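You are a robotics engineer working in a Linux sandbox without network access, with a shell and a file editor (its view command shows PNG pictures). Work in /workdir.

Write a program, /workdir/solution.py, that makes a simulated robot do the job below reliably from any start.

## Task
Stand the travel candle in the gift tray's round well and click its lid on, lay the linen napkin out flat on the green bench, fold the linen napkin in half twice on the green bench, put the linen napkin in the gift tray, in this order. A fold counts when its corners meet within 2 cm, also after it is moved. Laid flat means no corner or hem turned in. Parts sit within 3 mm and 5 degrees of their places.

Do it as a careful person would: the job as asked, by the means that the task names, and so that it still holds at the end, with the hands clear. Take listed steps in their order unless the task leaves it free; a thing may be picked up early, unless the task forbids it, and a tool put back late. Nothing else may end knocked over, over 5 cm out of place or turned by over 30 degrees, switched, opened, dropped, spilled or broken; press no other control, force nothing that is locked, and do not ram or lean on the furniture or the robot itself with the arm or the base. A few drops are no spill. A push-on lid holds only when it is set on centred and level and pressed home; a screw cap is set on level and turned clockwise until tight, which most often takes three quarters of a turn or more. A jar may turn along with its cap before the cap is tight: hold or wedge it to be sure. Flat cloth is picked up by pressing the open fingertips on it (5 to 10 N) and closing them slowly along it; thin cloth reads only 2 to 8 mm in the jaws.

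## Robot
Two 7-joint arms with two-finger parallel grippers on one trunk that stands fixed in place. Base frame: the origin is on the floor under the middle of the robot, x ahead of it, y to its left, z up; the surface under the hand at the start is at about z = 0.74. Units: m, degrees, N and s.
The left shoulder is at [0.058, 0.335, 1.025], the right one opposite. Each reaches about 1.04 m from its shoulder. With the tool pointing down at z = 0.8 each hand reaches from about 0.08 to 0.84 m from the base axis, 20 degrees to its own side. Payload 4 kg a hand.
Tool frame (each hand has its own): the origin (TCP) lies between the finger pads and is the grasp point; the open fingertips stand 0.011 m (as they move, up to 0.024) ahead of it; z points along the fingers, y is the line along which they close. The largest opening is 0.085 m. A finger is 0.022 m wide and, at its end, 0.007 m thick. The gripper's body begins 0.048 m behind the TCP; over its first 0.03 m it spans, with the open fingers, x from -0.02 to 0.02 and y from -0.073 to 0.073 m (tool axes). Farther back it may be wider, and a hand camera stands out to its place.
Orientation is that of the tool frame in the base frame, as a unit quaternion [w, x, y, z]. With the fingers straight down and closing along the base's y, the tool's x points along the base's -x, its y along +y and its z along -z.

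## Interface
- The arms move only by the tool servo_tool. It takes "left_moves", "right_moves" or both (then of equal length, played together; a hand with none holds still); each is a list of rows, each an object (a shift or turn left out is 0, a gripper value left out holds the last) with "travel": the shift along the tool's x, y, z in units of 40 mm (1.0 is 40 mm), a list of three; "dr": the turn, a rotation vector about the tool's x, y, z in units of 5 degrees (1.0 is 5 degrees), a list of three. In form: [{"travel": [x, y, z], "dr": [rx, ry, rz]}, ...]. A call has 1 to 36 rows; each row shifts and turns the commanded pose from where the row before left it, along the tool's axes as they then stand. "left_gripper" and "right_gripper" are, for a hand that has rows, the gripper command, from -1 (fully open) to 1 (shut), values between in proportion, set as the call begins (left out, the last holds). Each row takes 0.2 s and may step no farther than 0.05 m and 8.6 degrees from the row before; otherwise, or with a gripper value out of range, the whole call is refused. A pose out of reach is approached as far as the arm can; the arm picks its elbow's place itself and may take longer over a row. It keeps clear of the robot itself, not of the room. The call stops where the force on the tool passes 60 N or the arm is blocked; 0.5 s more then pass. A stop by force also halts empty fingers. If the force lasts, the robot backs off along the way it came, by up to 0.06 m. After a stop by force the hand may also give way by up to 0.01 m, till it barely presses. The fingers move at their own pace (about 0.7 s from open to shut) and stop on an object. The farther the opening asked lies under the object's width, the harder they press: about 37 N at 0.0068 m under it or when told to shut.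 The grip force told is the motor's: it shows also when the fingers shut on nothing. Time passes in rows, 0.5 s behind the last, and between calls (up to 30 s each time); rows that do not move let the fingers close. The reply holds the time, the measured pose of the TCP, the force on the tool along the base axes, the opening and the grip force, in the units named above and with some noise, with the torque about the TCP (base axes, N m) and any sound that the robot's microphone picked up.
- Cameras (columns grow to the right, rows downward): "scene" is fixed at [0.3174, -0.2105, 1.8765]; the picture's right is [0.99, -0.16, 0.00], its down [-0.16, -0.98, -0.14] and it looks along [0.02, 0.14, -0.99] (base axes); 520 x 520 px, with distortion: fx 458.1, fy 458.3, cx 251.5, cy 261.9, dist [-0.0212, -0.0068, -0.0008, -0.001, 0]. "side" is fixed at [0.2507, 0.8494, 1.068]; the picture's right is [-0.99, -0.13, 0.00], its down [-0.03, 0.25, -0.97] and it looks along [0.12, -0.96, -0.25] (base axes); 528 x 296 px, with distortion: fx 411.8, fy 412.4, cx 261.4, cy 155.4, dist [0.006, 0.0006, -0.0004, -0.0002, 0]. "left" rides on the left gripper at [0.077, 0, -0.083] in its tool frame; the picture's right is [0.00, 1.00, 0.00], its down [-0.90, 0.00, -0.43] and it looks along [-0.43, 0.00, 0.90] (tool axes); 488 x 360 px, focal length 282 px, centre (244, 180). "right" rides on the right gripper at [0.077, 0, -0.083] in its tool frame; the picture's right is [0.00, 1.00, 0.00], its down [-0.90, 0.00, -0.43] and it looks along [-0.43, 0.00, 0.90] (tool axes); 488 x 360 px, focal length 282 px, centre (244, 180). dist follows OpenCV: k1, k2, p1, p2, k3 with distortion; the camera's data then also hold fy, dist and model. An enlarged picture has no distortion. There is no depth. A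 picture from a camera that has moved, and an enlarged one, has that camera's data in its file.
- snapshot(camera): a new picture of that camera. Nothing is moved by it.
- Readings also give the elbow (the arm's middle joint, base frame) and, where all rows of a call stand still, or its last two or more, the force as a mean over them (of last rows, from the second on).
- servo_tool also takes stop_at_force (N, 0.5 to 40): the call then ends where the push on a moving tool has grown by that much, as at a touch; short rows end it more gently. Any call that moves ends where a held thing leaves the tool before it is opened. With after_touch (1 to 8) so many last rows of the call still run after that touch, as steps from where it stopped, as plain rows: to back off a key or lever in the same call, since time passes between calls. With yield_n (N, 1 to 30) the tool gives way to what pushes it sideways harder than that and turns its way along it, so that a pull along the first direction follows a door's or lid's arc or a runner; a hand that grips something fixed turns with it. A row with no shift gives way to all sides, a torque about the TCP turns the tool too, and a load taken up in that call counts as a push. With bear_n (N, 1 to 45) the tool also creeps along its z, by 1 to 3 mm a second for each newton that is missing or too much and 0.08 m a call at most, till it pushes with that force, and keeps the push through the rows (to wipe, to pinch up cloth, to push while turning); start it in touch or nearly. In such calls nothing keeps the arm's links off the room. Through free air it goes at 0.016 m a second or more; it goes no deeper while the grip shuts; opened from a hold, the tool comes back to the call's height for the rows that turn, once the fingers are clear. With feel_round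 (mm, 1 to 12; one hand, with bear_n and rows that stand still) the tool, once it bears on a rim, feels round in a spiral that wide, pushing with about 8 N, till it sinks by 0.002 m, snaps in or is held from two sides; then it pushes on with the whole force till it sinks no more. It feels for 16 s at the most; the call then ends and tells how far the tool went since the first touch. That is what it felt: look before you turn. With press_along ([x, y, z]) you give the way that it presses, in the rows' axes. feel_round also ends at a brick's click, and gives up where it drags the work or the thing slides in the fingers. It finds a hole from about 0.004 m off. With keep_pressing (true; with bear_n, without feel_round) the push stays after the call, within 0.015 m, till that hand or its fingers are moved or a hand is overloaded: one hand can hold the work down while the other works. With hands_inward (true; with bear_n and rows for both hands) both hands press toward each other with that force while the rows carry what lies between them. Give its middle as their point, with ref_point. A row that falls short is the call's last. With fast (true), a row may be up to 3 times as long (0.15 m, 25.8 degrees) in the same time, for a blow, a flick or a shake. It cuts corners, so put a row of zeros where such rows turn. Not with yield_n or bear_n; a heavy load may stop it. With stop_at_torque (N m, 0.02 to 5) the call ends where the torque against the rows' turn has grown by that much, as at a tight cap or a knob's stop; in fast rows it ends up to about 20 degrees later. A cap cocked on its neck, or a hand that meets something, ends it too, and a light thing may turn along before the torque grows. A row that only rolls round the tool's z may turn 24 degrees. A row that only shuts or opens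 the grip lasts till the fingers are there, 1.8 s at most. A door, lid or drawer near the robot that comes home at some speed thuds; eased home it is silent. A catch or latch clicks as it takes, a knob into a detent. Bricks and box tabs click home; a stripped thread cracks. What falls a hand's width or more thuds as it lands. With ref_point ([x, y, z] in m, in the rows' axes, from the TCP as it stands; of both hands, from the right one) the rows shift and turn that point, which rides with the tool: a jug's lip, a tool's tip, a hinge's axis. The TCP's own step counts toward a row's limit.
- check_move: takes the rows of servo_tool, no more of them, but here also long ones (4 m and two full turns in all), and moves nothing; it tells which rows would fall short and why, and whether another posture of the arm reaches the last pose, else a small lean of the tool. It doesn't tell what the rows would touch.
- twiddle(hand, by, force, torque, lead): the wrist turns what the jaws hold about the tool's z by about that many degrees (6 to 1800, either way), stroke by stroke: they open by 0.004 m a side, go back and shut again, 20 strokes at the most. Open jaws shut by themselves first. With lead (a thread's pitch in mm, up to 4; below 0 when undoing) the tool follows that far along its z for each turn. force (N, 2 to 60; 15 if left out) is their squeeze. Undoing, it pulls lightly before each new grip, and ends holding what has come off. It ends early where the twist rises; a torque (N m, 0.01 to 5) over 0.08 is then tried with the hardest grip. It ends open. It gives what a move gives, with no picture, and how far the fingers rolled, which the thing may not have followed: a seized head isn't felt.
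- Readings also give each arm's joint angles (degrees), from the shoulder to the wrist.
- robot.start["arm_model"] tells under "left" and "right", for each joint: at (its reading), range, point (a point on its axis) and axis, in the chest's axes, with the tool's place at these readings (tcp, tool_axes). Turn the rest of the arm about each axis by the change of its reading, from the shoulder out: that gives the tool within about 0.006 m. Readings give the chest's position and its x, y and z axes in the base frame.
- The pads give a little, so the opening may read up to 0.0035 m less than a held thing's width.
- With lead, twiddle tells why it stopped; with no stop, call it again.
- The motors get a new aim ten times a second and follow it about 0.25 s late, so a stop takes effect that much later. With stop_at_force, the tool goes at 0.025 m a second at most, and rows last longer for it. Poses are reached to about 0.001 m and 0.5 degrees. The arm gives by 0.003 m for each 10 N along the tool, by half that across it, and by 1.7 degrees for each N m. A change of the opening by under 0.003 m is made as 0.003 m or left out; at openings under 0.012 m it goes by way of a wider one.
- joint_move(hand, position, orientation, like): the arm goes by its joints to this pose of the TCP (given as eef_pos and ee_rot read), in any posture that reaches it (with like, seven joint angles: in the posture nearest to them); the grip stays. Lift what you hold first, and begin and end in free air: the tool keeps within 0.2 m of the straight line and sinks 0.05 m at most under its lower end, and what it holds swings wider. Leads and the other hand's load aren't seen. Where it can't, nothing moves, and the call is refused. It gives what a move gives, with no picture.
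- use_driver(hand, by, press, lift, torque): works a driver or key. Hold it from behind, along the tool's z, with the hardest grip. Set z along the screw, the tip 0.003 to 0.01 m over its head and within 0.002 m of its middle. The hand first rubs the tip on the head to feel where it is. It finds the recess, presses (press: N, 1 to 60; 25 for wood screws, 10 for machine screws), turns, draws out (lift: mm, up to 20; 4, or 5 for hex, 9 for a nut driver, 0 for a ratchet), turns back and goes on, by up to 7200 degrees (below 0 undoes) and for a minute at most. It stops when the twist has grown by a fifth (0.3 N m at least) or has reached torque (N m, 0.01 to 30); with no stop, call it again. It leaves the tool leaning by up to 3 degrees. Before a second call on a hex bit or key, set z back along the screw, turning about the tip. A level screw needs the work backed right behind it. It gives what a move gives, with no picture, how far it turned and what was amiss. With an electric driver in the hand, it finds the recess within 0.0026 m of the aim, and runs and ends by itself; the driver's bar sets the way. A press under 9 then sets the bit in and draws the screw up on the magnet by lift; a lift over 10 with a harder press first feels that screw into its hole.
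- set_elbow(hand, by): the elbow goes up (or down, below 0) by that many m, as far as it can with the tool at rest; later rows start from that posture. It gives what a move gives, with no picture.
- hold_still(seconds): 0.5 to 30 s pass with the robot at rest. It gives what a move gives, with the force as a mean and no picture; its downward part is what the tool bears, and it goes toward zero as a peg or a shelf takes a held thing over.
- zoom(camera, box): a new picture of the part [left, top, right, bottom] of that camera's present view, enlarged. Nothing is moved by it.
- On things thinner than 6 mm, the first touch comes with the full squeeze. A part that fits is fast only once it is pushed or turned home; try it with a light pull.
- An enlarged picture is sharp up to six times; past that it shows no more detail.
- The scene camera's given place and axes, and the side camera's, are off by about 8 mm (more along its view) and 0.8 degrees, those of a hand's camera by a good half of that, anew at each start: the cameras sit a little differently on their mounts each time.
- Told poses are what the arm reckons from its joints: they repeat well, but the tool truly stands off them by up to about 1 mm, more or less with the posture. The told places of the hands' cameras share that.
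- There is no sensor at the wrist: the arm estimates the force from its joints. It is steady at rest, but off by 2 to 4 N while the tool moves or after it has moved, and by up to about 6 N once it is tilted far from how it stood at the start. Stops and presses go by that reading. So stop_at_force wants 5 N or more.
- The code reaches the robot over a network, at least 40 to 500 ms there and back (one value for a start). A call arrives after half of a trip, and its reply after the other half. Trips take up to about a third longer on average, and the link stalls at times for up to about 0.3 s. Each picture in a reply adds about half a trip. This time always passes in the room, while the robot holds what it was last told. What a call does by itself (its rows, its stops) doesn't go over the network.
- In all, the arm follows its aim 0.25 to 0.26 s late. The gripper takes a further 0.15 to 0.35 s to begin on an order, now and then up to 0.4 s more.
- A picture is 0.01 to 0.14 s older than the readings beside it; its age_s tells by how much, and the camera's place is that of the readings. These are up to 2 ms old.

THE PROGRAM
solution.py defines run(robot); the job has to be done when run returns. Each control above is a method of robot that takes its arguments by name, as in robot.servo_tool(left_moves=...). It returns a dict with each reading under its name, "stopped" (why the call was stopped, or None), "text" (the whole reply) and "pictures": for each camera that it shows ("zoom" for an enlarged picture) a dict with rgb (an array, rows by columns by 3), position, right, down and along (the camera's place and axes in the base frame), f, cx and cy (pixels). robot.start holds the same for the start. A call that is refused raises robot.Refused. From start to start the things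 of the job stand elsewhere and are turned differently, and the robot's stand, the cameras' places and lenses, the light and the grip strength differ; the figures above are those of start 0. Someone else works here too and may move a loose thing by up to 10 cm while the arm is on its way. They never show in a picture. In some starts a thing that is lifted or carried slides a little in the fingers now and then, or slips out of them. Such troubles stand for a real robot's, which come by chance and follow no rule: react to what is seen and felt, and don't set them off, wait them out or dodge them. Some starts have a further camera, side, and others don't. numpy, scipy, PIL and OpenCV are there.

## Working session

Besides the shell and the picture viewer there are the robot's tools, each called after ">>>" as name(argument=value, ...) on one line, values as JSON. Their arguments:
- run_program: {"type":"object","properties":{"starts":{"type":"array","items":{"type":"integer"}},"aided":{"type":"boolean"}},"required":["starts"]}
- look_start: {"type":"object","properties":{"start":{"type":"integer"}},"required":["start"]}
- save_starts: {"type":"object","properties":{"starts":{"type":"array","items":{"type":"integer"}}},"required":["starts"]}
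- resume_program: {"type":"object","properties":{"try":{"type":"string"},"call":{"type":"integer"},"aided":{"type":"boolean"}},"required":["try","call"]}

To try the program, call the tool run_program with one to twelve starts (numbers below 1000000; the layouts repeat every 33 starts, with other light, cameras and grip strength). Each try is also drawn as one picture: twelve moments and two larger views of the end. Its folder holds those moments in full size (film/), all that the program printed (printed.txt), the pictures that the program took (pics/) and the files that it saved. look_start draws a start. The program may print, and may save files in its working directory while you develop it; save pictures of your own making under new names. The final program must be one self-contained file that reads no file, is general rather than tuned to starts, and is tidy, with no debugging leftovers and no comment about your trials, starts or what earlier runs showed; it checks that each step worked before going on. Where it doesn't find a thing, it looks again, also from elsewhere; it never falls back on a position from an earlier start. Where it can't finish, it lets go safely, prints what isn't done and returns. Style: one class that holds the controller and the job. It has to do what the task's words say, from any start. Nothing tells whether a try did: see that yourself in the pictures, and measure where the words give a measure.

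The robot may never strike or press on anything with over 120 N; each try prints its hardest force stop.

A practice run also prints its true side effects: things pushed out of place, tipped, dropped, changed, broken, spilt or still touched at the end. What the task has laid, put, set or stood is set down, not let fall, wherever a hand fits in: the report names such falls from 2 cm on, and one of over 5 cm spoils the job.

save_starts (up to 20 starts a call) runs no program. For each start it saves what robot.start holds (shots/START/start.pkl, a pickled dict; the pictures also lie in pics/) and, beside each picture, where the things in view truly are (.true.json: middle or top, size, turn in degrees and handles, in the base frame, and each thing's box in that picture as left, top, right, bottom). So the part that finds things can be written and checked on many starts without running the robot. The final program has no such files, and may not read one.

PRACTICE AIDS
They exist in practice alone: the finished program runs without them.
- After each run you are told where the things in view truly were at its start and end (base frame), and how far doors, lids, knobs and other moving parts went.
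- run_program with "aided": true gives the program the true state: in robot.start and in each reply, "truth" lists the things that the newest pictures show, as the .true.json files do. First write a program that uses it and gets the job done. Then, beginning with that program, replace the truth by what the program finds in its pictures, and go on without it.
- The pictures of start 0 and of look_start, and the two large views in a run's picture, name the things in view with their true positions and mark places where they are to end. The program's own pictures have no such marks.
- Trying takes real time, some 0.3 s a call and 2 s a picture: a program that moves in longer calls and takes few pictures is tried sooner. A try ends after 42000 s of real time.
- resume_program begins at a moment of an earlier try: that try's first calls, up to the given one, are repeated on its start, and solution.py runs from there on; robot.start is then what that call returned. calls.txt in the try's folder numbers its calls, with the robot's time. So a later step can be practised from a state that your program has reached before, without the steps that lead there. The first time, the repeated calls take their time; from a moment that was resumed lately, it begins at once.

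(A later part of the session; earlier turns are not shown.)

```bash
cd /workdir; cat src/d_job.py; cat src/c_cloth.py
```

```text
# ---------------------------------------------------------------------- controller and job

class GiftPacker:
    """Moves the two arms and does the job step by step; a step that can't be done raises RuntimeError."""

    def __init__(self, robot):
        self.robot, self.now = robot, robot.start
        self.mat = dict.fromkeys(HANDS)
        self.mount = dict.fromkeys(HANDS, np.zeros(6))
        self.front = self.well = self.tray = self.tray_axis = self.napkin = None
        # The way along x in which the napkin was last laid out, and where the hands then let it go.
        self.laid, self.held = 0, []
        self.clicked = False

    # ------------------------------------------------------------------------------ moving

    def at(self, hand):
        """The hand's measured pose."""
        position, (w, x, y, z) = self.now[hand + '_eef_pos'], self.now[hand + '_ee_rot']
        tool = Rotation.from_quat([x, y, z, w]).as_matrix()
        lean = unit(tool[:2, 2]) * math.degrees(math.atan2(length(tool[:2, 2]), -tool[2, 2]))
        yaw = -heading((axes(pose(position, 0, 0, lean)).T @ tool)[:2, 0])
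        wound = heading(position - SHOULDER[hand]) + SIDE[hand] * (180 - self.now[hand + '_joint angles'][6])
        return pose(position, position[2], wound + wrap(yaw - wound), lean)

    def width(self, hand):
        return self.now[hand + '_width']

    def is_at(self, hand, p):
        miss = self.at(hand) - p
        return length(miss[:3]) < 0.004 and abs(wrap(miss[3])) + length(miss[4:]) < 4

    def move(self, paths, step=0.048, turn=8.3, width=None, rows=1, **options):
        """Takes the hands together through their waypoints, and tells what stopped them, if anything."""
        ways = [np.vstack([self.at(hand), path]) for hand, path in paths.items()]
        ways = np.array([np.pad(w, ((0, max(map(len, ways)) - len(w)), (0, 0)), 'edge') for w in ways])
        legs = np.diff(ways, axis=1)
        need = np.maximum(np.linalg.norm(legs[..., :3], axis=2) / step,
                          (np.abs(legs[..., 3]) + np.linalg.norm(legs[..., 4:], axis=2)) / turn).max(0)
        knots = np.append(0, np.cumsum(need + 1e-6))
        count, moves = max(rows, math.ceil(knots[-1] - 1e-3)), {}
        for hand, way in zip(paths, ways):
            way = np.column_stack([np.interp(np.linspace(0, knots[-1], count + 1), knots, c) for c in way.T])
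            moves[hand] = [{'travel': (axes(a).T @ (b - a)[:3] / 0.04).tolist(),
                            'dr': (Rotation.from_matrix(axes(a).T @ axes(b)).as_rotvec(degrees=True) / 5).tolist()}
                           for a, b in zip(way, way[1:])]
            if width is not None:
                options[hand + '_gripper'] = float(np.clip(1 - 2 * width / WIDEST, -1, 1))
        for k in range(0, count, 36):
            self.now = self.robot.servo_tool(**{h + '_moves': m[k:k + 36] for h, m in moves.items()}, **options)
            self.clicked |= 'snap' in self.now['text'] or 'click' in self.now['text']
            if self.now['stopped']:
                return self.now['stopped']
        return None

    def hold(self, hands, rows=1, **options):
        return self.move({hand: self.at(hand) for hand in hands}, rows=rows, **options)

    def try_go(self, targets, width=None):
        """Takes empty hands to their poses, a long way through free air; tells whether they got there."""
        far = [h for h, p in targets.items() if length((p - self.at(h))[:2]) > 0.07 or abs((p - self.at(h))[3]) > 30]
        low = [h for h in far if self.at(h)[2] < FREE_AIR - 0.01]
        if low:
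            self.move({hand: lifted(hand, self.at(hand)) for hand in low})
        for hand in far:
            p = lifted(hand, targets[hand])
            x, y, z, w = Rotation.from_matrix(axes(p)).as_quat()
            with contextlib.suppress(self.robot.Refused):
                self.now = self.robot.joint_move(hand=hand, position=p[:3].tolist(), orientation=[w, x, y, z],
                                                 like=elbow_up(hand, p))
        if not all(self.is_at(h, p) and (width is None or abs(self.width(h) - width) < 0.003) for h, p in targets.items()):
            self.move({h: [lifted(h, p) if h in far else p, p] for h, p in targets.items()}, width=width)
        return all(self.is_at(hand, p) for hand, p in targets.items())

    def go(self, targets, width=None):
        if not (self.try_go(targets, width) or self.try_go(targets, width)):
            raise RuntimeError(f'the {" or ".join(targets)} hand does not get where it should')

    # ----------------------------------------------------------------------------- looking

    def look(self, hand):
        picture = self.robot.snapshot(camera=hand)['pictures'][hand]
        view = remount(make_view(picture, hand, self.mat[hand]), self.mount[hand])
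        self.mat[hand] = view['mat']
        return view

    def calibrate(self):
        """Finds the bench's front edge and how the cameras sit on the hands, from views of the mat."""
        self.go({hand: pose((0.36, SIDE[hand] * 0.22), 1.1, SIDE[hand] * 10) for hand in reversed(HANDS)}, WIDEST)
        views = [self.look(hand) for hand in HANDS]
        x = min(find_front(views) + 0.2, 0.58)
        for yaw, z in ((190, 0.92), (100, 0.92), (10, 0.9), (10, 1.0)):
            self.go({hand: pose((x, SIDE[hand] * 0.23), z, SIDE[hand] * yaw) for hand in HANDS}, WIDEST)
            views += [self.look(hand) for hand in HANDS]
        self.mount = mount_errors(views)
        self.front = find_front([remount(view, self.mount[view['hand']]) for view in views])

    def survey(self, finder):
        """Looks over the bench from one place after another till finder, given a view, finds something."""
        for ahead, aside, z in ((0.05, 0.25, 1.1), (0.0, 0.4, 1.05), (0.15, 0.15, 1.05), (0.2, 0.35, 1.0)):
            self.go({h: reaching(h, (max(self.front + ahead, 0.3), SIDE[h] * min(aside, 0.3 + 0.1 * SIDE[h])), z, SIDE[h] * 15)
                     for h in HANDS}, WIDEST)
            for hand in HANDS:
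                found = finder(self.look(hand))
                if found is not None:
                    return found
        return None

    def inspect(self, hand, kind, guess, yaw):
        """Looks closely at a round thing from just above, and gives the middle of its top or None."""
        target = reaching(hand, guess[:2] + 0.05 * toward(yaw), max(guess[2] + 0.07, 0.845), yaw)
        self.go({hand: target}, 0.076)
        return spot_round(self.look(hand), kind, guess, 0.014)

    def locate_tray(self):
        """Finds the tray's well and compartment."""
        middle = self.tray
        for z in (1.1, 1.12, 1.15, 1.08):
            if middle is None:
                middle = self.survey(lambda view: find_tray(view)[0] if view['hand'] == 'right' else None)
            if middle is None:
                break
            self.go({'right': reaching('right', middle + [0, 0.015], z, -90)})
            view = self.look('right')
            middle, axis = find_tray(view)
            if axis is None:
                continue
            if self.tray_axis is None:
                self.tray_axis = max(axis, -axis, key=lambda way: fit_round(
                    view, 'well', np.append(middle + WELL_OFFSET * way, TRAY_TOP), 0.012)[1])
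            self.tray_axis = axis * np.sign(self.tray_axis @ axis)
            self.tray, self.well = middle, middle + WELL_OFFSET * self.tray_axis
            return
        raise RuntimeError('the gift tray is not found')

    # ---------------------------------------------------------------------- candle and lid

    def room_map(self, view):
        """Points of the bench and how far each lies from the nearest thing on it that the view shows."""
        points = grid((self.front, -0.7), (self.front + 0.6, 0.75), 2 * CELL, BENCH + 0.01)
        return points[..., :2], depth(~shrink(bench_map([view], points)[1], 1)) * 2 * CELL

    def roomy_yaw(self, hand, top, view):
        """The yaw at which the open fingers have most room beside a part."""
        points, room = self.room_map(view)

        def cost(turn):
            fingers = [top[:2] + reach * toward(SIDE[hand] * turn + 90) for reach in (-0.06, 0.06)]
            free = min(0.02, *(room.flat[np.linalg.norm(points - f, axis=2).argmin()] for f in fingers))
            uneven = abs(axes(reaching(hand, top, BENCH + 0.025, SIDE[hand] * turn))[2, 1])
            return turn / 8000 + uneven / 2 - free

        return SIDE[hand] * min(range(20, 171, 15), key=cost)

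    def relay_spot(self, view):
        """A bare place near the bench's front that both hands reach."""
        points, room = self.room_map(view)
        far = np.max([np.linalg.norm(points - SHOULDER[hand][:2], axis=2) for hand in HANDS], 0)
        inside = np.minimum(points[..., 0] - self.front, points[..., 1] - self.well[1] - TRAY_SIZE[1] / 2)
        score = np.minimum(np.minimum(room, inside), 0.09) - 0.1 * far - (far > 0.65)
        return points.reshape(-1, 2)[score.argmax()]

    def route(self, start, end, view):
        """Points of a short way over the bench from start to end that keeps off what lies between."""
        points, room = self.room_map(view)
        room[np.linalg.norm(points - start, axis=2) < 0.05] = 1
        room[points[..., 1] < self.well[1] + TRAY_SIZE[1]] = 1

        def cost(way):
            cells = np.clip((way - points[0, 0]) / (2 * CELL), 0, np.array(room.shape) - 1).astype(int)
            crowded = np.clip(0.05 - room[tuple(cells.T)], 0, None)
            return np.linalg.norm(np.diff(way, axis=0), axis=1) @ (1 + 200 * crowded[1:])

        low, high = np.minimum(start, end), np.maximum(start, end) + 0.02
        vias = [(start + end) / 2, *grid((self.front + 0.03, low[1]), high, 0.02, 0)[..., :2].reshape(-1, 2)]
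        return min((np.vstack([np.linspace(start, via, 25), np.linspace(via, end, 25)]) for via in vias), key=cost)

    def holds(self, hand, kind):
        return abs(self.width(hand) - ROUND[kind]['width']) < 0.004 and self.now[hand + '_grasp_force'] > 5

    def let_go(self, hand):
        for _ in range(2):
            if self.width(hand) < 0.07:
                self.hold([hand], width=0.076)
        self.move({hand: lifted(hand, self.at(hand))})

    def pick(self, hand, kind, guess, yaw):
        """Grips the candle or lid by its sides, and gives the middle of its top in the tool's axes, or None."""
        shape = ROUND[kind]
        top = self.inspect(hand, kind, guess, yaw)
        if top is None:
            return None
        grip = reaching(hand, top, top[2] - shape['height'] + shape['tips'] + tip_ahead(shape['width']), yaw)
        self.move({hand: shifted(grip, z=top[2] + 0.035 - grip[2])})
        self.move({hand: grip}, 0.005, stop_at_force=12)
        between = spot_round(self.look(hand), kind, top, 0.008)
        if self.is_at(hand, grip) and between is not None and length(between - top) < 0.005:
            self.hold([hand], width=shape['width'] - 0.008)
            if self.holds(hand, kind):
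                return axes(grip).T @ (top - self.at(hand)[:3]) * [1, 0, 1]
        self.let_go(hand)
        return None

    def carry(self, hand, kind, held, way, yaw):
        """Carries the held part low along the way, and higher near the well; tells whether it got there."""
        here, lift = self.at(hand), held[2] + ROUND[kind]['height']
        feet = np.interp(np.linalg.norm(way - self.well, axis=1), [0.08, 0.14], [ROUND[kind]['over'], TRAY_TOP + 0.008])
        path = [pose(xy, foot + lift, turn, turned(here[4:], turn - here[3]))
                for xy, foot, turn in zip(way, feet, np.interp(range(len(way)), [10, 40], [here[3], yaw]))]
        self.move({hand: path}, 0.035)
        return self.holds(hand, kind) and self.is_at(hand, path[-1])

    def set_down(self, hand, kind, held, xy, floor, rim):
        """Lowers the held part onto the floor at xy; where it lands on a rim instead, feels round for the way in."""
        p, tool = self.at(hand), axes(self.at(hand))
        seen = fit_round(self.look(hand), kind, p[:3] + tool @ held, 0.012, [tool[:, 2], np.zeros(3)])[0]
        slid = (seen - p[:3]) @ tool[:, 2] - held[2]
        foot = tool @ (held + [0, 0, slid if 0.0045 < abs(slid) < 0.011 else 0]) - [0, 0, ROUND[kind]['height']]
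        down = pose(xy - foot[:2], floor - foot[2], p[3], p[4:])
        misses = grid_around((0, 0), 0.006, 0.0003, 0)[..., :2]
        belief = np.exp(-(misses ** 2).sum(-1) / (2 * 0.0015 ** 2))
        for _ in range(12):
            aim = shifted(down, misses.reshape(-1, 2)[blur(belief, 3).argmax()])
            over = shifted(aim, z=rim - floor + 0.006)
            self.move({hand: [pose(self.at(hand), max(over[2], self.at(hand)[2]), p[3], p[4:]),
                              pose(over, max(over[2], self.at(hand)[2]), p[3], p[4:]), over]}, 0.02, rows=2)
            self.move({hand: shifted(aim, z=-0.008)}, 0.002, stop_at_force=6)
            if not self.holds(hand, kind):
                return False
            if rim == floor or self.at(hand)[2] - down[2] < (rim - floor) / 2:
                return True
            belief[np.linalg.norm(misses - (self.at(hand) - down)[:2], axis=-1) < 0.0012] *= 0.1
        return False

    def transfer(self, hand, kind, top, view, to_well):
        """Takes the candle or lid from where it is to the well, or to a place where the right hand gets it."""
        shape, yaw = ROUND[kind], SIDE[hand] * 70
        held = self.pick(hand, kind, top, self.roomy_yaw(hand, top, view))
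        if held is None:
            return False
        if to_well and self.carry(hand, kind, held, self.route(top[:2], self.well + 0.06 * toward(yaw), view), yaw):
            self.move({hand: shifted(self.at(hand), z=max(0.0, 0.835 - self.at(hand)[2]))})
            seat = spot_round(self.look(hand), shape['seat'], np.append(self.well, shape['rim']), 0.012)
            if seat is not None:
                self.well = seat[:2]
                if self.set_down(hand, kind, held, self.well, shape['floor'], shape['rim']):
                    self.let_go(hand)
                    return True
        if self.holds(hand, kind):
            spot = self.relay_spot(view)
            self.carry(hand, kind, held, self.route(self.at(hand)[:2], spot, view), yaw)
            if self.holds(hand, kind):
                self.set_down(hand, kind, held, self.at(hand)[:2], BENCH, BENCH)
        self.let_go(hand)
        return False

    def bring(self, kind):
        """Finds the candle or lid and sets it in its place at the well, by way of the left hand if need be."""
        def finder(view):
            top = find_round(view, kind)
            return None if top is None else (top, view)

        for _ in range(8):
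            found = self.survey(finder)
            if found is None:
                break
            top, view = found
            if length((top - SHOULDER['right'])[:2]) > 0.66:
                self.transfer('left', kind, top, view, False)
                continue
            self.go({'left': pose((0.3, 0.5), 1.05, 40)})
            if not self.transfer('right', kind, top, view, True):
                self.locate_tray()
                continue
            top = self.inspect('right', kind, np.append(self.well, ROUND[kind]['floor'] + ROUND[kind]['height']), -70)
            if top is not None and length(top[:2] - self.well) < 0.005:
                self.well = top[:2] if kind == 'candle' else self.well
                return
            if top is not None:
                self.transfer('right', kind, top, view, False)
        raise RuntimeError(f'the {kind} does not get to its place')

    def stand_candle(self):
        self.calibrate()
        self.locate_tray()
        self.bring('candle')

    def close_candle(self):
        """Sets the lid on the candle and presses it home with the shut fingertips."""
        self.clicked = False
        self.bring('lid')
        seated = pose(self.well, ROUND['lid']['floor'] + ROUND['lid']['height'] + tip_ahead(0), -70)
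        self.go({'right': shifted(seated, z=0.025)}, 0)
        self.hold(['right'], width=0)
        for deeper in (0.0, 0.0015, 0.003):
            self.move({'right': shifted(seated, z=-0.005)}, 0.003, stop_at_force=8)
            self.hold(['right'], 8, bear_n=45)
            if deeper and not self.clicked:
                self.move({'right': shifted(self.at('right'), z=-deeper)}, rows=3)
            home = self.clicked or deeper == 0.003 and self.at('right')[2] < seated[2]
            self.move({'right': shifted(seated, z=0.03)})
            if home:
                return
        raise RuntimeError('the lid does not click on')

# ---------------------------------------------------------------------- finding the napkin

def cross(a, b):
    return a[..., 0] * b[..., 1] - a[..., 1] * b[..., 0]


def trace(mask, points):
    """A mask's outline, counterclockwise, with a point every millimetre."""
    cells = max(cv2.findContours(mask.astype(np.uint8), cv2.RETR_EXTERNAL, cv2.CHAIN_APPROX_NONE)[0], key=len)[:, 0]
    line = gaussian_filter1d(points[cells[:, 1], cells[:, 0], :2], 1.2, axis=0, mode='wrap')
    line = line if cross(line, np.roll(line, -1, 0)).sum() > 0 else line[::-1]
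    line = np.vstack([line, line[0]])
    run = np.append(0, np.cumsum(np.linalg.norm(np.diff(line, axis=0), axis=1)))
    return np.column_stack([np.interp(np.arange(0, run[-1], 0.001), run, c) for c in line.T])


def find_napkin(views, points, free):
    """The napkin on the free points: its outline, where that is red, and whether all of it shows; or None."""
    bare, covered = bench_map(views, points)
    cell, covered = points[1, 0, 0] - points[0, 0, 0], covered & free
    linen = np.any([sample(v, v['clear'] & (v['warm'] > 0.2) & (np.abs(v['blue'] - 0.02) < 0.08), points) > 0.5
                    for v in views], 0)
    red = np.any([sample(v, v['clear'] & (v['warm'] > 0.55), points) > 0.5 for v in views], 0)
    parts = [b for b in blobs(shrink(covered, 4)) if (b & linen).sum() > max(0.4 * b.sum(), 0.004 / cell ** 2)
             and (b & red).sum() > 0.004 * b.sum()]
    if not parts:
        return None
    mask = grow(parts[0], 9) & grow(shrink(covered, 2), 3) & covered
    outline = trace(mask, points)
    return {'outline': outline, 'red': cKDTree(points[red & mask][:, :2]).query(outline)[0] < 0.006,
            'whole': bare[grow(mask, 3) & ~mask].mean() > 0.97}


def find_newcomer(before, after, points):
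    """The outline of what has come into the tray between two views of it, or None."""
    change = np.abs(sample(after, after['warm'], points) - sample(before, before['warm'], points)) > 0.05
    parts = blobs(shrink(grow(change & (sample(after, after['clear'], points) > 0.99), 2), 10))
    return trace(grow(parts[0], 12) & shrink(grow(change, 3), 3), points) if parts else None


def inner_angles(outline, reach):
    back, ahead = np.roll(outline, reach, 0) - outline, np.roll(outline, -reach, 0) - outline
    return np.degrees(np.arctan2(cross(ahead, back), (ahead * back).sum(1))) % 360


def vertex(outline, k, reach=30):
    """The outline at its point k: the place, the way inward, and how much it looks like a corner of the napkin."""
    sides = [np.take(outline, k + way * np.arange(6, reach + 6), 0, mode='wrap') for way in (1, -1)]
    middles, ways = [s.mean(0) for s in sides], [unit(s[-10:].mean(0) - s[:10].mean(0)) for s in sides]
    tip = middles[0] + ways[0] * cross(middles[1] - middles[0], ways[1]) / max(cross(*ways), 0.2)
    bent = max(np.abs(cross(s - m, w)).max() for s, m, w in zip(sides, middles, ways))
    blunt = np.linalg.norm(outline - tip, axis=1).min()
    angle = heading([ways[0] @ ways[1], cross(*ways)]) % 360
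    return {'index': k, 'at': tip if blunt < 0.006 else outline[k], 'inward': toward(heading(ways[0]) + angle / 2),
            'angle': angle,
            'square': 1 / (1 + ((angle - 90) / (15 if angle > 90 else 30)) ** 2 + ((blunt + 2 * bent) / 0.007) ** 2)}


def vertices(outline):
    angles = inner_angles(outline, 30)
    return [vertex(outline, k) for k in np.flatnonzero((angles < 150) & (angles == minimum_filter1d(angles, 30, mode='wrap')))]


def ranked_pairs(napkin, trailing, weights):
    """Pairs of points that likely lie on one hem, at best at its corners: (score, first, next), the best first.

    trailing tells for each point of the outline how far it lies behind the edge that was last held: what hung
    lowest is a true corner or hem, while the held edge may be a mere fold. weights tell how much that counts
    for the point that trails less and for the one that trails more. In a heap, a red stripe marks a hem; once
    the napkin is open, a puckered hem comes first, to be stretched.
    """
    outline = napkin['outline']
    jutting, notches = vertices(outline), np.clip(inner_angles(outline, 20) - 190, 0, None)
    opened = area(outline) > OPENED
    plain = [dict(vertex(outline, k), square=0.0) for k in range(0, len(outline), 25)]
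    pairs = []
    for a, b in itertools.chain(itertools.permutations(jutting, 2), itertools.product(jutting, plain),
                                itertools.product(plain, jutting)):
        between = (a['index'] + np.arange((b['index'] - a['index']) % len(outline))) % len(outline)
        span, way, run = length(b['at'] - a['at']), unit(b['at'] - a['at']), len(between) / 1000
        if span < 0.17 or run > 0.45:
            continue
        straight = 1 / (1 + (np.abs(cross(outline[between] - a['at'], way)).max() / 0.02) ** 2)
        fitting = 1 / (1 + ((span - np.clip(span, 0.3, 0.34)) / 0.015) ** 2)
        limit = min(0.21 + 0.2 * straight, NAPKIN_SIDE + 0.013)
        behind = np.sort(np.clip(trailing[[a['index'], b['index']]], 0, 0.25))
        puckered = notches[between].max() > 55 and behind[1] > 0.06
        score = (1.4 * max(a['square'], b['square']) + 0.7 * min(a['square'], b['square']) + straight * (0.3 + fitting)
                 + 3 * min(run, limit) - 6 * max(run - limit, 0) - notches[between].sum() / 2500 + behind @ weights
                 + (2.5 * puckered if opened else 0.8 * napkin['red'][between].mean()))
        pairs.append((score, a, b))
    return sorted(pairs, key=lambda pair: -pair[0])


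def inside(outline, points):
    """How far each point lies inside the outline."""
    distance, k = cKDTree(outline).query(points)
    along = np.roll(outline, -3, 0) - np.roll(outline, 3, 0)
    return distance * np.sign(cross(along[k], points - outline[k]))


def pinch_spot(outline, point, closing, opening):
    """The place nearest to a point at which both fingertips stand on the cloth, and how far off that is."""
    spots = grid_around(point, 0.06, CELL, 0)[..., :2].reshape(-1, 2)
    margin = np.minimum(*(inside(outline, spots + s * (opening / 2 + 0.0035) * closing) for s in (1, -1)))
    off = np.linalg.norm(spots - point, axis=1) + 5 * np.clip(0.007 - margin, 0, None)
    return spots[off.argmin()], off.min()


def frame(outline):
    """The corners of the smallest rectangle round the outline, counterclockwise from the near left one."""
    box = cv2.boxPoints(cv2.minAreaRect((outline * 1000).astype(np.float32))).astype(float) / 1000
    return np.array(sorted(box, key=lambda c: (heading(c - box.mean(0)) - 90) % 360))


def sides(box):
    """The rectangle's short and long side."""
    return np.sort(np.linalg.norm(box[:2] - box[1:3], axis=1))


def hollow(outline):
    """How far the outline stays behind the rectangle round it, at the worst place."""
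    box = frame(outline)
    rim = np.linspace(box, np.roll(box, -1, 0), 40).reshape(-1, 1, 2)
    return np.linalg.norm(rim - outline, axis=2).min(1).max()


def square_rim(outline):
    """Points along each side of the square that the whole napkin could fill, in the order of the frame."""
    box = frame(outline)
    for k in (1, 3):
        lack = NAPKIN_SIDE - length(box[k] - box[0])
        if lack > 0.012:
            box = box + lack * np.outer(np.sign((box - box.mean(0)) @ (box[k] - box[0])), unit(box[k] - box[0]))
    return np.linspace(box, np.roll(box, -1, 0), 40, axis=1)


def flaws(outline):
    """Where the outline stays behind the whole napkin's square: (point of the square, point of the outline)."""
    rim = square_rim(outline).reshape(-1, 2)
    lacks, nearest = cKDTree(outline).query(rim)
    found = []
    while lacks.max() > 0.0085:
        k = lacks.argmax()
        found.append((rim[k], outline[nearest[k]]))
        lacks[np.linalg.norm(rim - rim[k], axis=1) < 0.06] = 0
    return found


def middle_line(outline):
    """The middles of the crease and of the hems of the once folded napkin."""
    box = frame(outline)
    crease, hem = (outline[np.linalg.norm(outline - box[k].mean(0), axis=1).argmin()] for k in ([2, 3], [0, 1]))
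    out = turned(unit(box[0] + box[3] - box[1] - box[2]), -90)
    crease, hem = (box.mean(0) + (end - box.mean(0)) @ out * out for end in (crease, hem))
    return hem + out * min(length(crease - hem), NAPKIN_SIDE / 2 + 0.002), hem


def area(outline):
    return cross(outline, np.roll(outline, -1, 0)).sum() / 2


def is_folded(outline, folds):
    """Whether the outline is that of the napkin neatly folded so many times; 0 for the napkin laid flat."""
    off = sides(frame(outline)) - NAPKIN_SIDE / np.array([[1, 1], [2, 1], [2, 2]][folds])
    return off.min() > -SHORTFALL[folds] and off.max() < EXCESS[folds] and hollow(outline) < HOLLOW[folds]
```

```bash
cd /workdir; cat src/b_see.py; cat src/x_log.py src/dev.py; cat build.sh final.sh sum.sh
```

```text
# ------------------------------------------------------------------------ pictures and masks

def blur(image, sigma):
    return cv2.GaussianBlur(np.asarray(image, np.float32), (0, 0), sigma)


def disc(radius):
    return cv2.getStructuringElement(cv2.MORPH_ELLIPSE, (2 * int(radius) + 1,) * 2)


def shrink(mask, radius):
    return cv2.erode(mask.astype(np.uint8), disc(radius)) > 0


def grow(mask, radius):
    return cv2.dilate(mask.astype(np.uint8), disc(radius)) > 0


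def depth(mask):
    """How many cells deep each cell lies in the mask."""
    return cv2.distanceTransform(mask.astype(np.uint8), cv2.DIST_L2, 5)


def blobs(mask):
    """The mask's connected parts, the largest first."""
    _, labels, stats, _ = cv2.connectedComponentsWithStats(mask.astype(np.uint8))
    return [labels == k + 1 for k in np.argsort(-stats[1:, cv2.CC_STAT_AREA])[:12]]


def make_view(picture, hand, mat=None):
    """A hand camera's picture with its geometry, and its colours relative to the bench's green mat."""
    told = np.array([picture['right'], picture['down'], picture['along']], float)
    view = {'hand': hand, 'told': (np.array(picture['position'], float), told), 'f': picture['f'],
            'centre': np.array([picture['cx'], picture['cy']]) - 0.5}
    soft = np.log(blur(picture['rgb'], 0.8) + 4)
    v, u = (np.indices(soft.shape[:2]) - view['centre'][::-1, None, None]) / view['f']
    view['clear'] = (v < 0.10) | (np.abs(u) < 0.25)
    if mat is None:
        green = (soft[..., 0] < soft[..., 1] - 0.1) & (soft[..., 2] < soft[..., 1] + 0.1) & (soft[..., 1] > 3.5)
        mat = np.median(soft[green & view['clear']], 0)
    log = soft - mat
    view.update(mat=mat, log=log, warm=log[..., 0] - log[..., 1], blue=log[..., 2] - log[..., 1])
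    return remount(view, np.zeros(6))


def remount(view, error):
    """The view with its camera shifted and turned by error, in the camera's own axes."""
    at, told = view['told']
    return dict(view, at=at + error[:3] @ told, axes=Rotation.from_rotvec(error[3:]).as_matrix() @ told)


def project(view, points):
    """Pixel coordinates of base-frame points."""
    d = (np.asarray(points, float) - view['at']) @ view['axes'].T
    return d[..., :2] / np.maximum(d[..., 2:], 1e-6) * view['f'] + view['centre']


def rays(view, pixels):
    """Base-frame directions through pixels."""
    d = (np.asarray(pixels, float) - view['centre']) / view['f']
    return np.concatenate([d, np.ones_like(d[..., :1])], -1) @ view['axes']


def on_plane(view, pixels, z):
    d = rays(view, pixels)
    return view['at'] + d * ((z - view['at'][2]) / d[..., 2:])


def sample(view, image, points):
    """The image's values at base-frame points, zero outside it."""
    uv = np.clip(project(view, points), -9, 9999).astype(np.float32)
    count = uv[..., 0].size
    rows = np.resize(uv.reshape(-1, 2), (-(-count // 512) * 512, 2)).reshape(-1, 512, 2)
    values = cv2.remap(np.asarray(image, np.float32), rows, None, cv2.INTER_LINEAR)
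    return values.reshape(-1, *image.shape[2:])[:count].reshape(uv.shape[:-1] + image.shape[2:])


# ------------------------------------------------------------------------ camera calibration

def mat_texture(view, points):
    """The mat's mottling seen from above, and where the view shows it."""
    bare = view['clear'] & (np.abs(view['warm']) < 0.22) & (np.abs(view['blue']) < 0.2) & (view['log'][..., 1] > -0.6)
    bare &= rays(view, np.indices(bare.shape)[::-1].transpose(1, 2, 0))[..., 2] < -0.55
    seen = shrink(grow(sample(view, bare, points) > 0.5, 3), 8)
    grey = sample(view, view['log'].mean(2), points) * seen
    band = blur(grey, 1.0) / (blur(seen, 1.0) + 1e-3) - blur(grey, 5) / (blur(seen, 5) + 1e-3)
    return (np.clip(band, -0.06, 0.06) * seen).astype(np.float32), seen


def mat_matches(views, points, reach, half=20):
    """Pixel pairs that show the same patch of the mat in two views."""
    maps = [mat_texture(v, points) for v in views]
    cell, wide, found = points[1, 0, 0] - points[0, 0, 0], half + reach, []
    for a, b in itertools.combinations(range(len(views)), 2):
        both = cv2.blur((maps[a][1] & maps[b][1]).astype(np.float32), (2 * half + 1,) * 2)
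        here, there = [], []
        for i, j in itertools.product(*(range(wide, n - wide, half) for n in both.shape)):
            if both[i, j] < 0.85:
                continue
            area = maps[b][0][i - wide:i + wide + 1, j - wide:j + wide + 1]
            patch = maps[a][0][i - half:i + half + 1, j - half:j + half + 1]
            score = cv2.matchTemplate(area, patch, cv2.TM_CCOEFF_NORMED)
            p, q = np.unravel_index(score.argmax(), score.shape)
            if score[p, q] > 0.5 and 0 < min(p, q) and max(p, q) < 2 * reach:
                low, high = score[[p - 1, p], [q, q - 1]], score[[p + 1, p], [q, q + 1]]
                shift = np.array([p, q]) - reach + (low - high) / (2 * (low + high) - 4 * score[p, q] - 1e-9)
                here.append(points[i, j])
                there.append(points[i, j] + np.append(shift * cell, 0))
        if here:
            found.append((a, b, project(views[a], here), project(views[b], there)))
    return found


def mount_errors(views):
    """How each hand's camera sits off its told place, from overlapping views of the mat."""
    spots = np.array([v['at'][:2] for v in views])
    points = grid(spots.min(0) - 0.25, spots.max(0) + 0.25, 0.0015, BENCH)
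    spread, errors = np.tile([0.004] * 3 + [0.008] * 3, 2), np.zeros(12)

    def mounted(e):
        return [remount(v, (e * spread).reshape(2, 6)[HANDS.index(v['hand'])]) for v in views]

    def misfit(e, matches):
        m = mounted(e)
        gaps = [on_plane(m[a], p, BENCH) - on_plane(m[b], q, BENCH) for a, b, p, q in matches]
        return np.concatenate([g[:, :2].ravel() / 0.0006 for g in gaps] + [e])

    for reach in (14, 4):
        matches = mat_matches(mounted(errors), points, reach)
        for scale in (8, 1):
            errors = least_squares(misfit, errors, args=(matches,), loss='cauchy', f_scale=scale).x
    return dict(zip(HANDS, (errors * spread).reshape(2, 6)))


# ------------------------------------------------------------ finding tray, candle and lid

def bench_map(views, points):
    """Which of the points are bare mat in some view, and which lie on the bench but are covered in all."""
    bare, seen = np.zeros((2,) + points.shape[:2], bool)
    for view in views:
        green = (view['warm'] < 0.2) & (np.abs(view['blue']) < 0.22) & (view['log'][..., 1] > -1.1)
        shown, green = np.moveaxis(sample(view, np.dstack([view['clear'], green]), points), -1, 0)
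        seen |= shown > 0.99
        bare |= (shown > 0.99) & (green > 0.5)
    bare = shrink(grow(bare, 2), 2)
    bench = np.zeros(bare.shape, np.uint8)
    wide = [m for m in blobs(shrink(bare, 4)) if m.sum() > 2000]
    if wide:
        cv2.fillConvexPoly(bench, cv2.convexHull(cv2.findNonZero(np.any(wide, 0).astype(np.uint8))), 1)
    bench = grow(bench, 4)
    return bare & bench, seen & ~bare & bench


def find_front(views):
    """How far ahead the green mat begins."""
    points = grid((0.1, -0.3), (1.0, 0.3), CELL, BENCH)
    light = np.any([sample(v, v['log'][..., 1] > -0.6, points) > 0.5 for v in views], 0)
    bare = (bench_map(views, points)[0] & light).mean(1) > 0.3
    if not bare.any():
        raise RuntimeError('the green bench is not in view')
    return points[bare.argmax(), 0, 0]


def outline_score(view, kind, centres, gap):
    """How well the edge of a round thing shows, were the middle of its top at each of the centres."""
    shape = ROUND[kind]
    out = np.array([np.append(toward(a), 0) for a in np.arange(0, 360, 7.5)])
    far = (out * (centres.reshape(-1, 3).mean(0) + shape['radius'] * out - view['at'])).sum(1) > 0
    edge = shape['radius'] * out - np.outer(far, [0, 0, shape['far_drop']])
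    image = np.dstack([view['blue'] if kind == 'candle' else view['log'], np.ones(view['blue'].shape)])
    inner, outer = (sample(view, image, centres[..., None, :] + edge + s * gap * out) for s in (-1, 1))
    step = (inner - outer)[..., :-1]
    step = {'candle': step[..., 0], 'well': -step.mean(-1), 'lid': np.linalg.norm(step, axis=-1)}[kind]
    return (np.tanh(step / shape['contrast']) * (inner[..., -1] * outer[..., -1] > 0.99)).mean(-1)


def fit_round(view, kind, guess, reach, ways=((1, 0, 0), (0, 1, 0))):
    """The middle of a round thing's top, sought along two ways from the guess, and how well it shows."""
    centre = np.array(guess, float)
    for span, cell, gap in ((reach, 0.001, 0.0016), (0.0016, 0.0002, 0.0008)):
        centres = centre + grid_around((0, 0), span, cell, 0)[..., :2] @ np.asarray(ways, float)
        score = outline_score(view, kind, centres, gap)
        centre = centres[np.unravel_index(score.argmax(), score.shape)]
    return centre, float(outline_score(view, kind, centre, 0.0016))


def has_colour(view, kind):
    """The pixels that have the pink of the wax or the gold, or glare, of the lid."""
    if kind == 'candle':
        return (view['warm'] > 0.42) & (view['blue'] > 0.16)
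    light = view['log'][..., 1]
    return (view['warm'] > 0.22) & (view['blue'] < np.interp(light, [0.5, 0.8], [-0.2, -0.1])) | (light > 0.8)


def spot_round(view, kind, guess, reach):
    """The middle of the top of the candle, lid or well near the guess, or None."""
    top, score = fit_round(view, kind, guess, reach)
    top[:2] -= ROUND[kind]['bias'] * unit((top - view['at'])[:2])
    if kind == 'well':
        return top if score > 0.3 else None
    patch = grid_around((0, 0), 0.03, 0.001, 0)
    radius, colour = np.linalg.norm(patch, axis=-1), sample(view, has_colour(view, kind), top + patch)
    alone = kind == 'lid' or colour[radius > 0.027].mean() < 0.12
    return top if score > 0.3 and colour[radius < 0.017].mean() > 0.85 and alone else None


def find_round(view, kind):
    """The middle of the top of the candle or the lid where it stands on the bench, or None."""
    points = grid_around(view['at'], 0.5, CELL, BENCH + ROUND[kind]['height'])
    deep = depth(bench_map([view], points)[1] & (sample(view, has_colour(view, kind), points) > 0.5)) * CELL
    peaks = (deep > 0.014) & (deep < 0.034) & (deep >= cv2.dilate(deep, disc(15)))
    tops = [spot_round(view, kind, points[blob].mean(0), 0.008) for blob in blobs(grow(peaks, 2))]
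    return max((t for t in tops if t is not None), key=lambda t: outline_score(view, kind, t, 0.0016), default=None)


def find_tray(view):
    """The middle of the wood that shows on the bench and, if that is the whole tray, its long axis."""
    points = grid_around(view['at'], 0.6, CELL, TRAY_TOP)
    covered = bench_map([view], points)[1]
    wood = sample(view, (view['warm'] > 0.25) & (view['blue'] < -0.06), points) > 0.5
    for blob in blobs(shrink(covered, 5)):
        if (blob & wood).sum() > max(0.6 * blob.sum(), 0.004 / CELL ** 2):
            box = cv2.minAreaRect((points[grow(blob, 5)][:, :2] * 1000).astype(np.float32))
            corners = cv2.boxPoints(box).astype(float) / 1000
            short, long = sorted(np.diff(corners[:3], axis=0), key=length)
            whole = np.abs([length(long), length(short)] - TRAY_SIZE).max() < 0.025
            return corners.mean(0), unit(long) if whole else None
    return None, None




PATIENCE = 1250
REPEAT_UNTIL = 900
EXCESS, HOLLOW = (0.009, 0.009, 0.018), (0.013, 0.021, 0.028)


class Logged(GiftPacker):
    def report(self, tag, outline, *more):
        t = self.robot.thing('linen napkin')
        c = np.array(t['own_corners']) if t else np.zeros((4, 3))
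        g = [length(c[i] - c[j]) for i, j in itertools.combinations(range(4), 2)]
        note(tag, np.round(sides(frame(outline)) * 1e3).astype(int), 'h%.0f' % (hollow(outline) * 1e3), 'a%.3f' % area(outline),
             t and t['lies_open'], t and 'top%.0f' % (t['top_z'] * 1e3 - 740),
             np.array([v * 1e3 for v in g if v < 0.15 and t and t['lies_open'] < 0.56]).round().astype(int), *more)

    def see_napkin(self):
        found = super().see_napkin()
        note('SEE')
        self.report('STATE', found['outline'])
        return found

    def squeeze(self, hands):
        super().squeeze(hands)
        note('W', *('%.1f/%.0f' % (self.width(h) * 1e3, self.now[h + '_grasp_force']) for h in hands))

    def fold(self, hems):
        note('W lifted', *('%.1f' % (self.width(h) * 1e3) for h in HANDS))
        if hems == self.front + 0.05:
            self.look('right')
        super().fold(hems)

    def pinch(self, grips, opening=PINCH):
        got = super().pinch(grips, opening)
        if not got:
            note('EMPTY')
        return got

    def choose_grips(self, *a):
        c = super().choose_grips(*a)
        d = c[0]['left'] - c[0]['right'] if len(c[0]) > 1 else (0, 1)
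        note('CHOICE', 0, 0, '(%d,%s,%.0f)' % (c[1], 'FT'[bool(c[2])], heading(d)))
        return c

    def trail_out(self, *a):
        half = super().trail_out(*a)
        note('LOST') if half is None else note('half', half)
        return half

    def draw(self, outline, side):
        note('DRAW', side)
        super().draw(outline, side)

    def iron(self, outline):
        note('IRON', 'x', len(flaws(outline)))
        super().iron(outline)

    def spread_napkin(self, napkin):
        outline = super().spread_napkin(napkin)
        note('FLAT ')
        return outline

    def fold_again(self, outline):
        note('FOLD2')
        super().fold_again(outline)

    def scoop(self, *a):
        got = super().scoop(*a)
        self.look('right')
        note('W scoop', got)
        return got

    def unscoop(self, out):
        self.look('right')
        super().unscoop(out)

    def unfold(self, *a):
        note('FIX unfold')
        return super().unfold(*a)

    def is_packed(self, outline):
        good = super().is_packed(outline)
        self.report('TRAY', outline, good, np.abs(outline - self.within_tray(outline)).max(), self.now['time_s'])
        view = self.look('right')
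        uv = project(view, np.column_stack([frame(outline), np.full(4, 0.75)]))
        lo, hi = np.clip(uv.min(0) - 8, 0, None), np.minimum(uv.max(0) + 8, (488, 360))
        with contextlib.suppress(self.robot.Refused):
            self.robot.zoom(camera='right', box=[int(v) for v in (*lo, *hi)])
        return good and self.now['time_s'] > REPEAT_UNTIL

    def pack_napkin(self):
        self.robot.parts = False
        note('mount', self.mount, 'front', self.front)
        note('lid at 0 well', self.well)
        note('VARIANT', self.front, 'tray', self.tray, self.tray_axis)
        super().pack_napkin()


def run(robot):
    Logged(robot).run()


# ---------------------------------------------------------------- development wrapper
import pickle as _pickle, time as _time, traceback as _tb, builtins as _bi


class _Logged:
    def __init__(self, robot):
        self._r, self.start, self.Refused, self.n = robot, robot.start, robot.Refused, 0
        self.log = open('log.txt', 'w', buffering=1)
        self.dump = open('calls.pkl', 'wb')
        self.truth = robot.start.get('truth')
        self._save('start', {}, robot.start)

    def _save(self, name, kw, r):
        r = dict(r)
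        r['pictures'] = {c: dict(p, rgb=cv2.imencode('.png', p['rgb'])[1]) for c, p in r.get('pictures', {}).items()}
        _pickle.dump((name, kw, r), self.dump); self.dump.flush()

    def __getattr__(self, name):
        def call(**kw):
            t = _time.time()
            r = getattr(self._r, name)(**kw)
            self.n += 1
            self._save(name, kw, r)
            if r.get('truth') and r.get('pictures'): self.truth = r['truth']
            args = {k: (len(v) if k.endswith('moves') else np.round(v, 3).tolist() if not isinstance(v, (str, bool)) else v) for k, v in kw.items()}
            s = f'#{self.n} {name} {args} real {_time.time() - t:.0f}'
            if 'time_s' in r:
                s += f" t={r['time_s']}"
                for h in ('left', 'right'):
                    if h + '_moves' in kw or kw.get('hand') == h:
                        s += f" | {h[0]} {r[h + '_eef_pos']} F{r[h + '_wrist_force']} w{r[h + '_width']} g{r[h + '_grasp_force']}"
                extra = [l for l in r['text'].split('\n') if not l.startswith(('time_s', 'left_', 'right_', 'chest', 'left joints', 'right joints'))]
                if extra: s += ' || ' + ' / '.join(extra)
            elif name == 'check_move':
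                s += ' ' + r['text']
            elif r.get('truth'):
                for o in r['truth']:
                    if o['name'] == 'linen napkin': s += f" nap {o['own_corners']} open {o['lies_open']} top {o['top_z']}"
                    elif o['name'].startswith('travel') and getattr(self, 'parts', True): s += f" {o['name'][-3:]} {o['centre']} tilt {o['tilt']}"
            self.log.write(s + '\n')
            return r
        return call

    def thing(self, name):
        for o in self.truth or []:
            if o['name'] == name: return o


_LOG = []


def note(*a):
    s = ' '.join(str(np.round(x, 4).tolist()) if isinstance(x, (np.ndarray, np.floating, float)) else str(x) for x in a)
    if _LOG: _LOG[0].write('    ' + s + '\n')
    else: _bi.print('    ' + s)


_run = run


def run(robot):
    r = _Logged(robot)
    _LOG[:] = [r.log]
    try:
        _run(r)
    except Exception:
        note(_tb.format_exc())
        print(_tb.format_exc()[-400:])
#!/bin/bash
# build.sh [extra...] : development build
cd /workdir; cat src/a_head.py src/b_see.py $(ls src/c_cloth.py 2>/dev/null) src/d_job.py $(ls src/e_job.py 2>/dev/null) ${1:-src/x_run.py} src/dev.py > solution.py; python -c "import ast;ast.parse(open('solution.py').read())"
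#!/bin/bash
cd /workdir; cat src/a_head.py src/b_see.py src/c_cloth.py src/d_job.py src/e_job.py src/x_run.py > solution.py; python -c "import ast;ast.parse(open('solution.py').read())"
#!/bin/bash
for f in runs/$1_*; do echo "== $f $(grep -o 'VARIANT [0-9.]*' $f/log.txt)"; awk '/^#/{n=$1} / t=[0-9]/{match($0,/ t=[0-9]+/); t=substr($0,RSTART+3,RLENGTH-3)} /^    (STATE|TRAY)/{s=$0; sub(/^ +/,"",s); sub(/STATE /,"",s); sub(/ a0\.[0-9]+/,"",s); last=s; if(show||/TRAY/){printf "%s{%s} ",n,s}; show=0} /^    FLAT/{printf "\n  FLAT@%s ",t; show=1} /^    W lifted/{printf "W%s/%s ",$3,$4} /^    FOLD2/{printf "F2 "; show=1} /^    FIX/{printf "unfold "} /^    (Trace|Runt)/{print} END{print "end",t}' $f/log.txt | sed 's/, /,/g'; done
```

```bash
cd /workdir; ls runs | sed 's/_start.*//' | sort | uniq -c | tr '\n' ' '; echo; cat src/x_live.py; grep -n "def fold_over" -A45 old/e_job_014.py
```

```text
      1 003       8 004      12 005      12 006      12 007      12 008      12 009       1 010      12 011      12 012      12 013      12 014       1 015       1 016      12 017      12 018      12 019      12 020      12 021      12 022      12 023 


PATIENCE = 1e9
# rise, opening, force, inset
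VARIANTS = [(0.035, 0.046, 8, 0.012), (0.065, 0.046, 8, 0.012), (0.035, 0.046, 18, 0.012), (0.065, 0.038, 8, 0.016),
            (0.0, 0.046, 12, 0.012), (0.05, 0.054, 8, 0.012)]


class Live(Logged):
    stage, count = 'candle', None

    def corners(self):
        return np.array(self.robot.thing('linen napkin')['own_corners'])

    def do_candle(self):
        self.stand_candle()
        self.close_candle()
        self.robot.parts = False
        note('mount', self.mount, 'front', self.front)
        note('lid at 0 well', self.well)
        note('VARIANT', self.front, 'tray', self.tray, self.tray_axis)
        self.napkin = self.workplace() + [0.1, 0.3]
        self.seen = self.see_napkin()
        return 'spread'

    def do_see(self):
        self.seen = self.see_napkin()
        return 'trial'

    def do_spread(self):
        outline = self.spread_napkin(self.seen)
        c = self.corners()
        near, far = np.argsort(c[:, 0])[:2], np.argsort(c[:, 0])[2:]
        near, far = near[np.argsort(-c[near, 1])], far[np.argsort(-c[far, 1])]
        self.order, self.k = [near[0], far[0], far[1], near[1]], 0
        self.fold_once(outline)
        return 'see'

    def do_trial(self):
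        outline = self.seen['outline']
        if not is_folded(outline, 1):
            note('SPOILT')
            return 'spread'
        self.count = int(self.now['time_s'] * 10) if self.count is None else self.count + 1
        variant = VARIANTS[self.count % len(VARIANTS)]
        c0 = self.corners()[self.order]
        crease, hem = self.middle_line(outline)
        along = turned(unit(crease - hem), 90)
        note('TRY', *variant)
        held = self.take_layers(crease, hem, *variant)
        self.look('right')
        c = self.corners()[self.order]
        tips = self.tips('right')
        note('RESULT', '/'.join(map(str, variant)), 'k%d' % self.k, 'W %.1f %.1f' % tuple(self.width(h) * 1e3 for h in HANDS),
             '| before', *('%3.0f' % abs(v) for v in (c0[:, :2] - hem) @ along * 1e3),
             '| after', *('%3.0f' % abs(v) for v in (c[:, :2] - tips[:2]) @ along * 1e3),
             '| gaps', *('%2.0f' % (length(a - b) * 1e3) for a, b in (c0[:2], c0[2:], c[:2], c[2:])))
        self.k += 1
        self.smooth((crease + hem) / 2, along)
        return 'see'

    def step(self):
        self.stage = getattr(self, 'do_' + self.stage)()
        return self.stage
324:    def fold_over(self, outline, places, way, layers):
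325-        """Scoops up the hem that faces away from the way, at each hand's place along it, and lays it on the far hem."""
326-        box, hands = frame(outline), list(places)
327-        a, b = min(zip(box, np.roll(box, -1, 0)), key=lambda side: (side[0] + side[1]) @ way)
328-        out = turned(unit(b - a), -90)
329-        line = [(a + b) / 2 + place * unit(a - b) for place in places.values()]
330-        span = np.ptp(box @ out)
331-        edges, ends = ([outline[np.linalg.norm(outline - p + far * out, axis=1).argmin()] for p in line] for far in (0, span))
332-        if not self.scoop(dict(zip(hands, edges)), out, layers):
333-            self.release(hands, 0.02)
334-            return
335-        now, end = self.stance(hands), np.mean(ends, 0) + (self.bite - 0.001) * out
336-        path = [(*(now[:2] + t * (end - now[:2])), z, *now[3:])
337-                for t, z in ((0.08, 0.04), (0.35, 0.1), (0.6, 0.1), (0.92, 0.035), (1, 0.008))]
338-        self.sweep(hands, path[:3], 0.025)
339-        self.look(hands[0])
340-        self.sweep(hands, path[3:], 0.02)
341-        self.unscoop(hands, -out)
342-        self.napkin = box.mean(0) - span / 4 * out
343-
344-    def fold_once(self, outline):
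345-        if self.classic:
346-            self.fold_over(outline, {'left': 0.125, 'right': -0.125}, toward(0), 1)
347-        else:
348-            self.fold_by_middle(outline)
349-
350-    def fold_again(self, outline):
351-        self.park('right')
352-        self.fold_over(outline, {'left': 0.015}, toward(-90), 2)
353-
354-    def look_into_tray(self, middle):
355-        self.go({'right': reaching('right', middle - [0.03, 0], 1.0, -180, lean=(10, 0))}, WIDEST)
356-        return self.look('right')
357-
358-    def unfold(self, outline, floor=BENCH):
359-        """Pinches the top layer of the folded napkin at the corner where the hems meet, and lays it out anew."""
360-        corner, out = frame(outline)[2], toward(-45)
361-        spot = pinch_spot(outline, corner - 0.04 * out, out, PINCH)[0]
362-        self.park('left')
363-        if self.pinch({'right': shifted(pinching('right', spot, -135, PINCH), z=floor - BENCH + 0.002)}):
364-            self.lay_anew(['right'], 0)
365-            return True
366-        return False
367-
368-    def put_in_tray(self, outline):
369-        """Lays the folded napkin into the tray by its hems, and tells whether it then lies there neatly."""
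```

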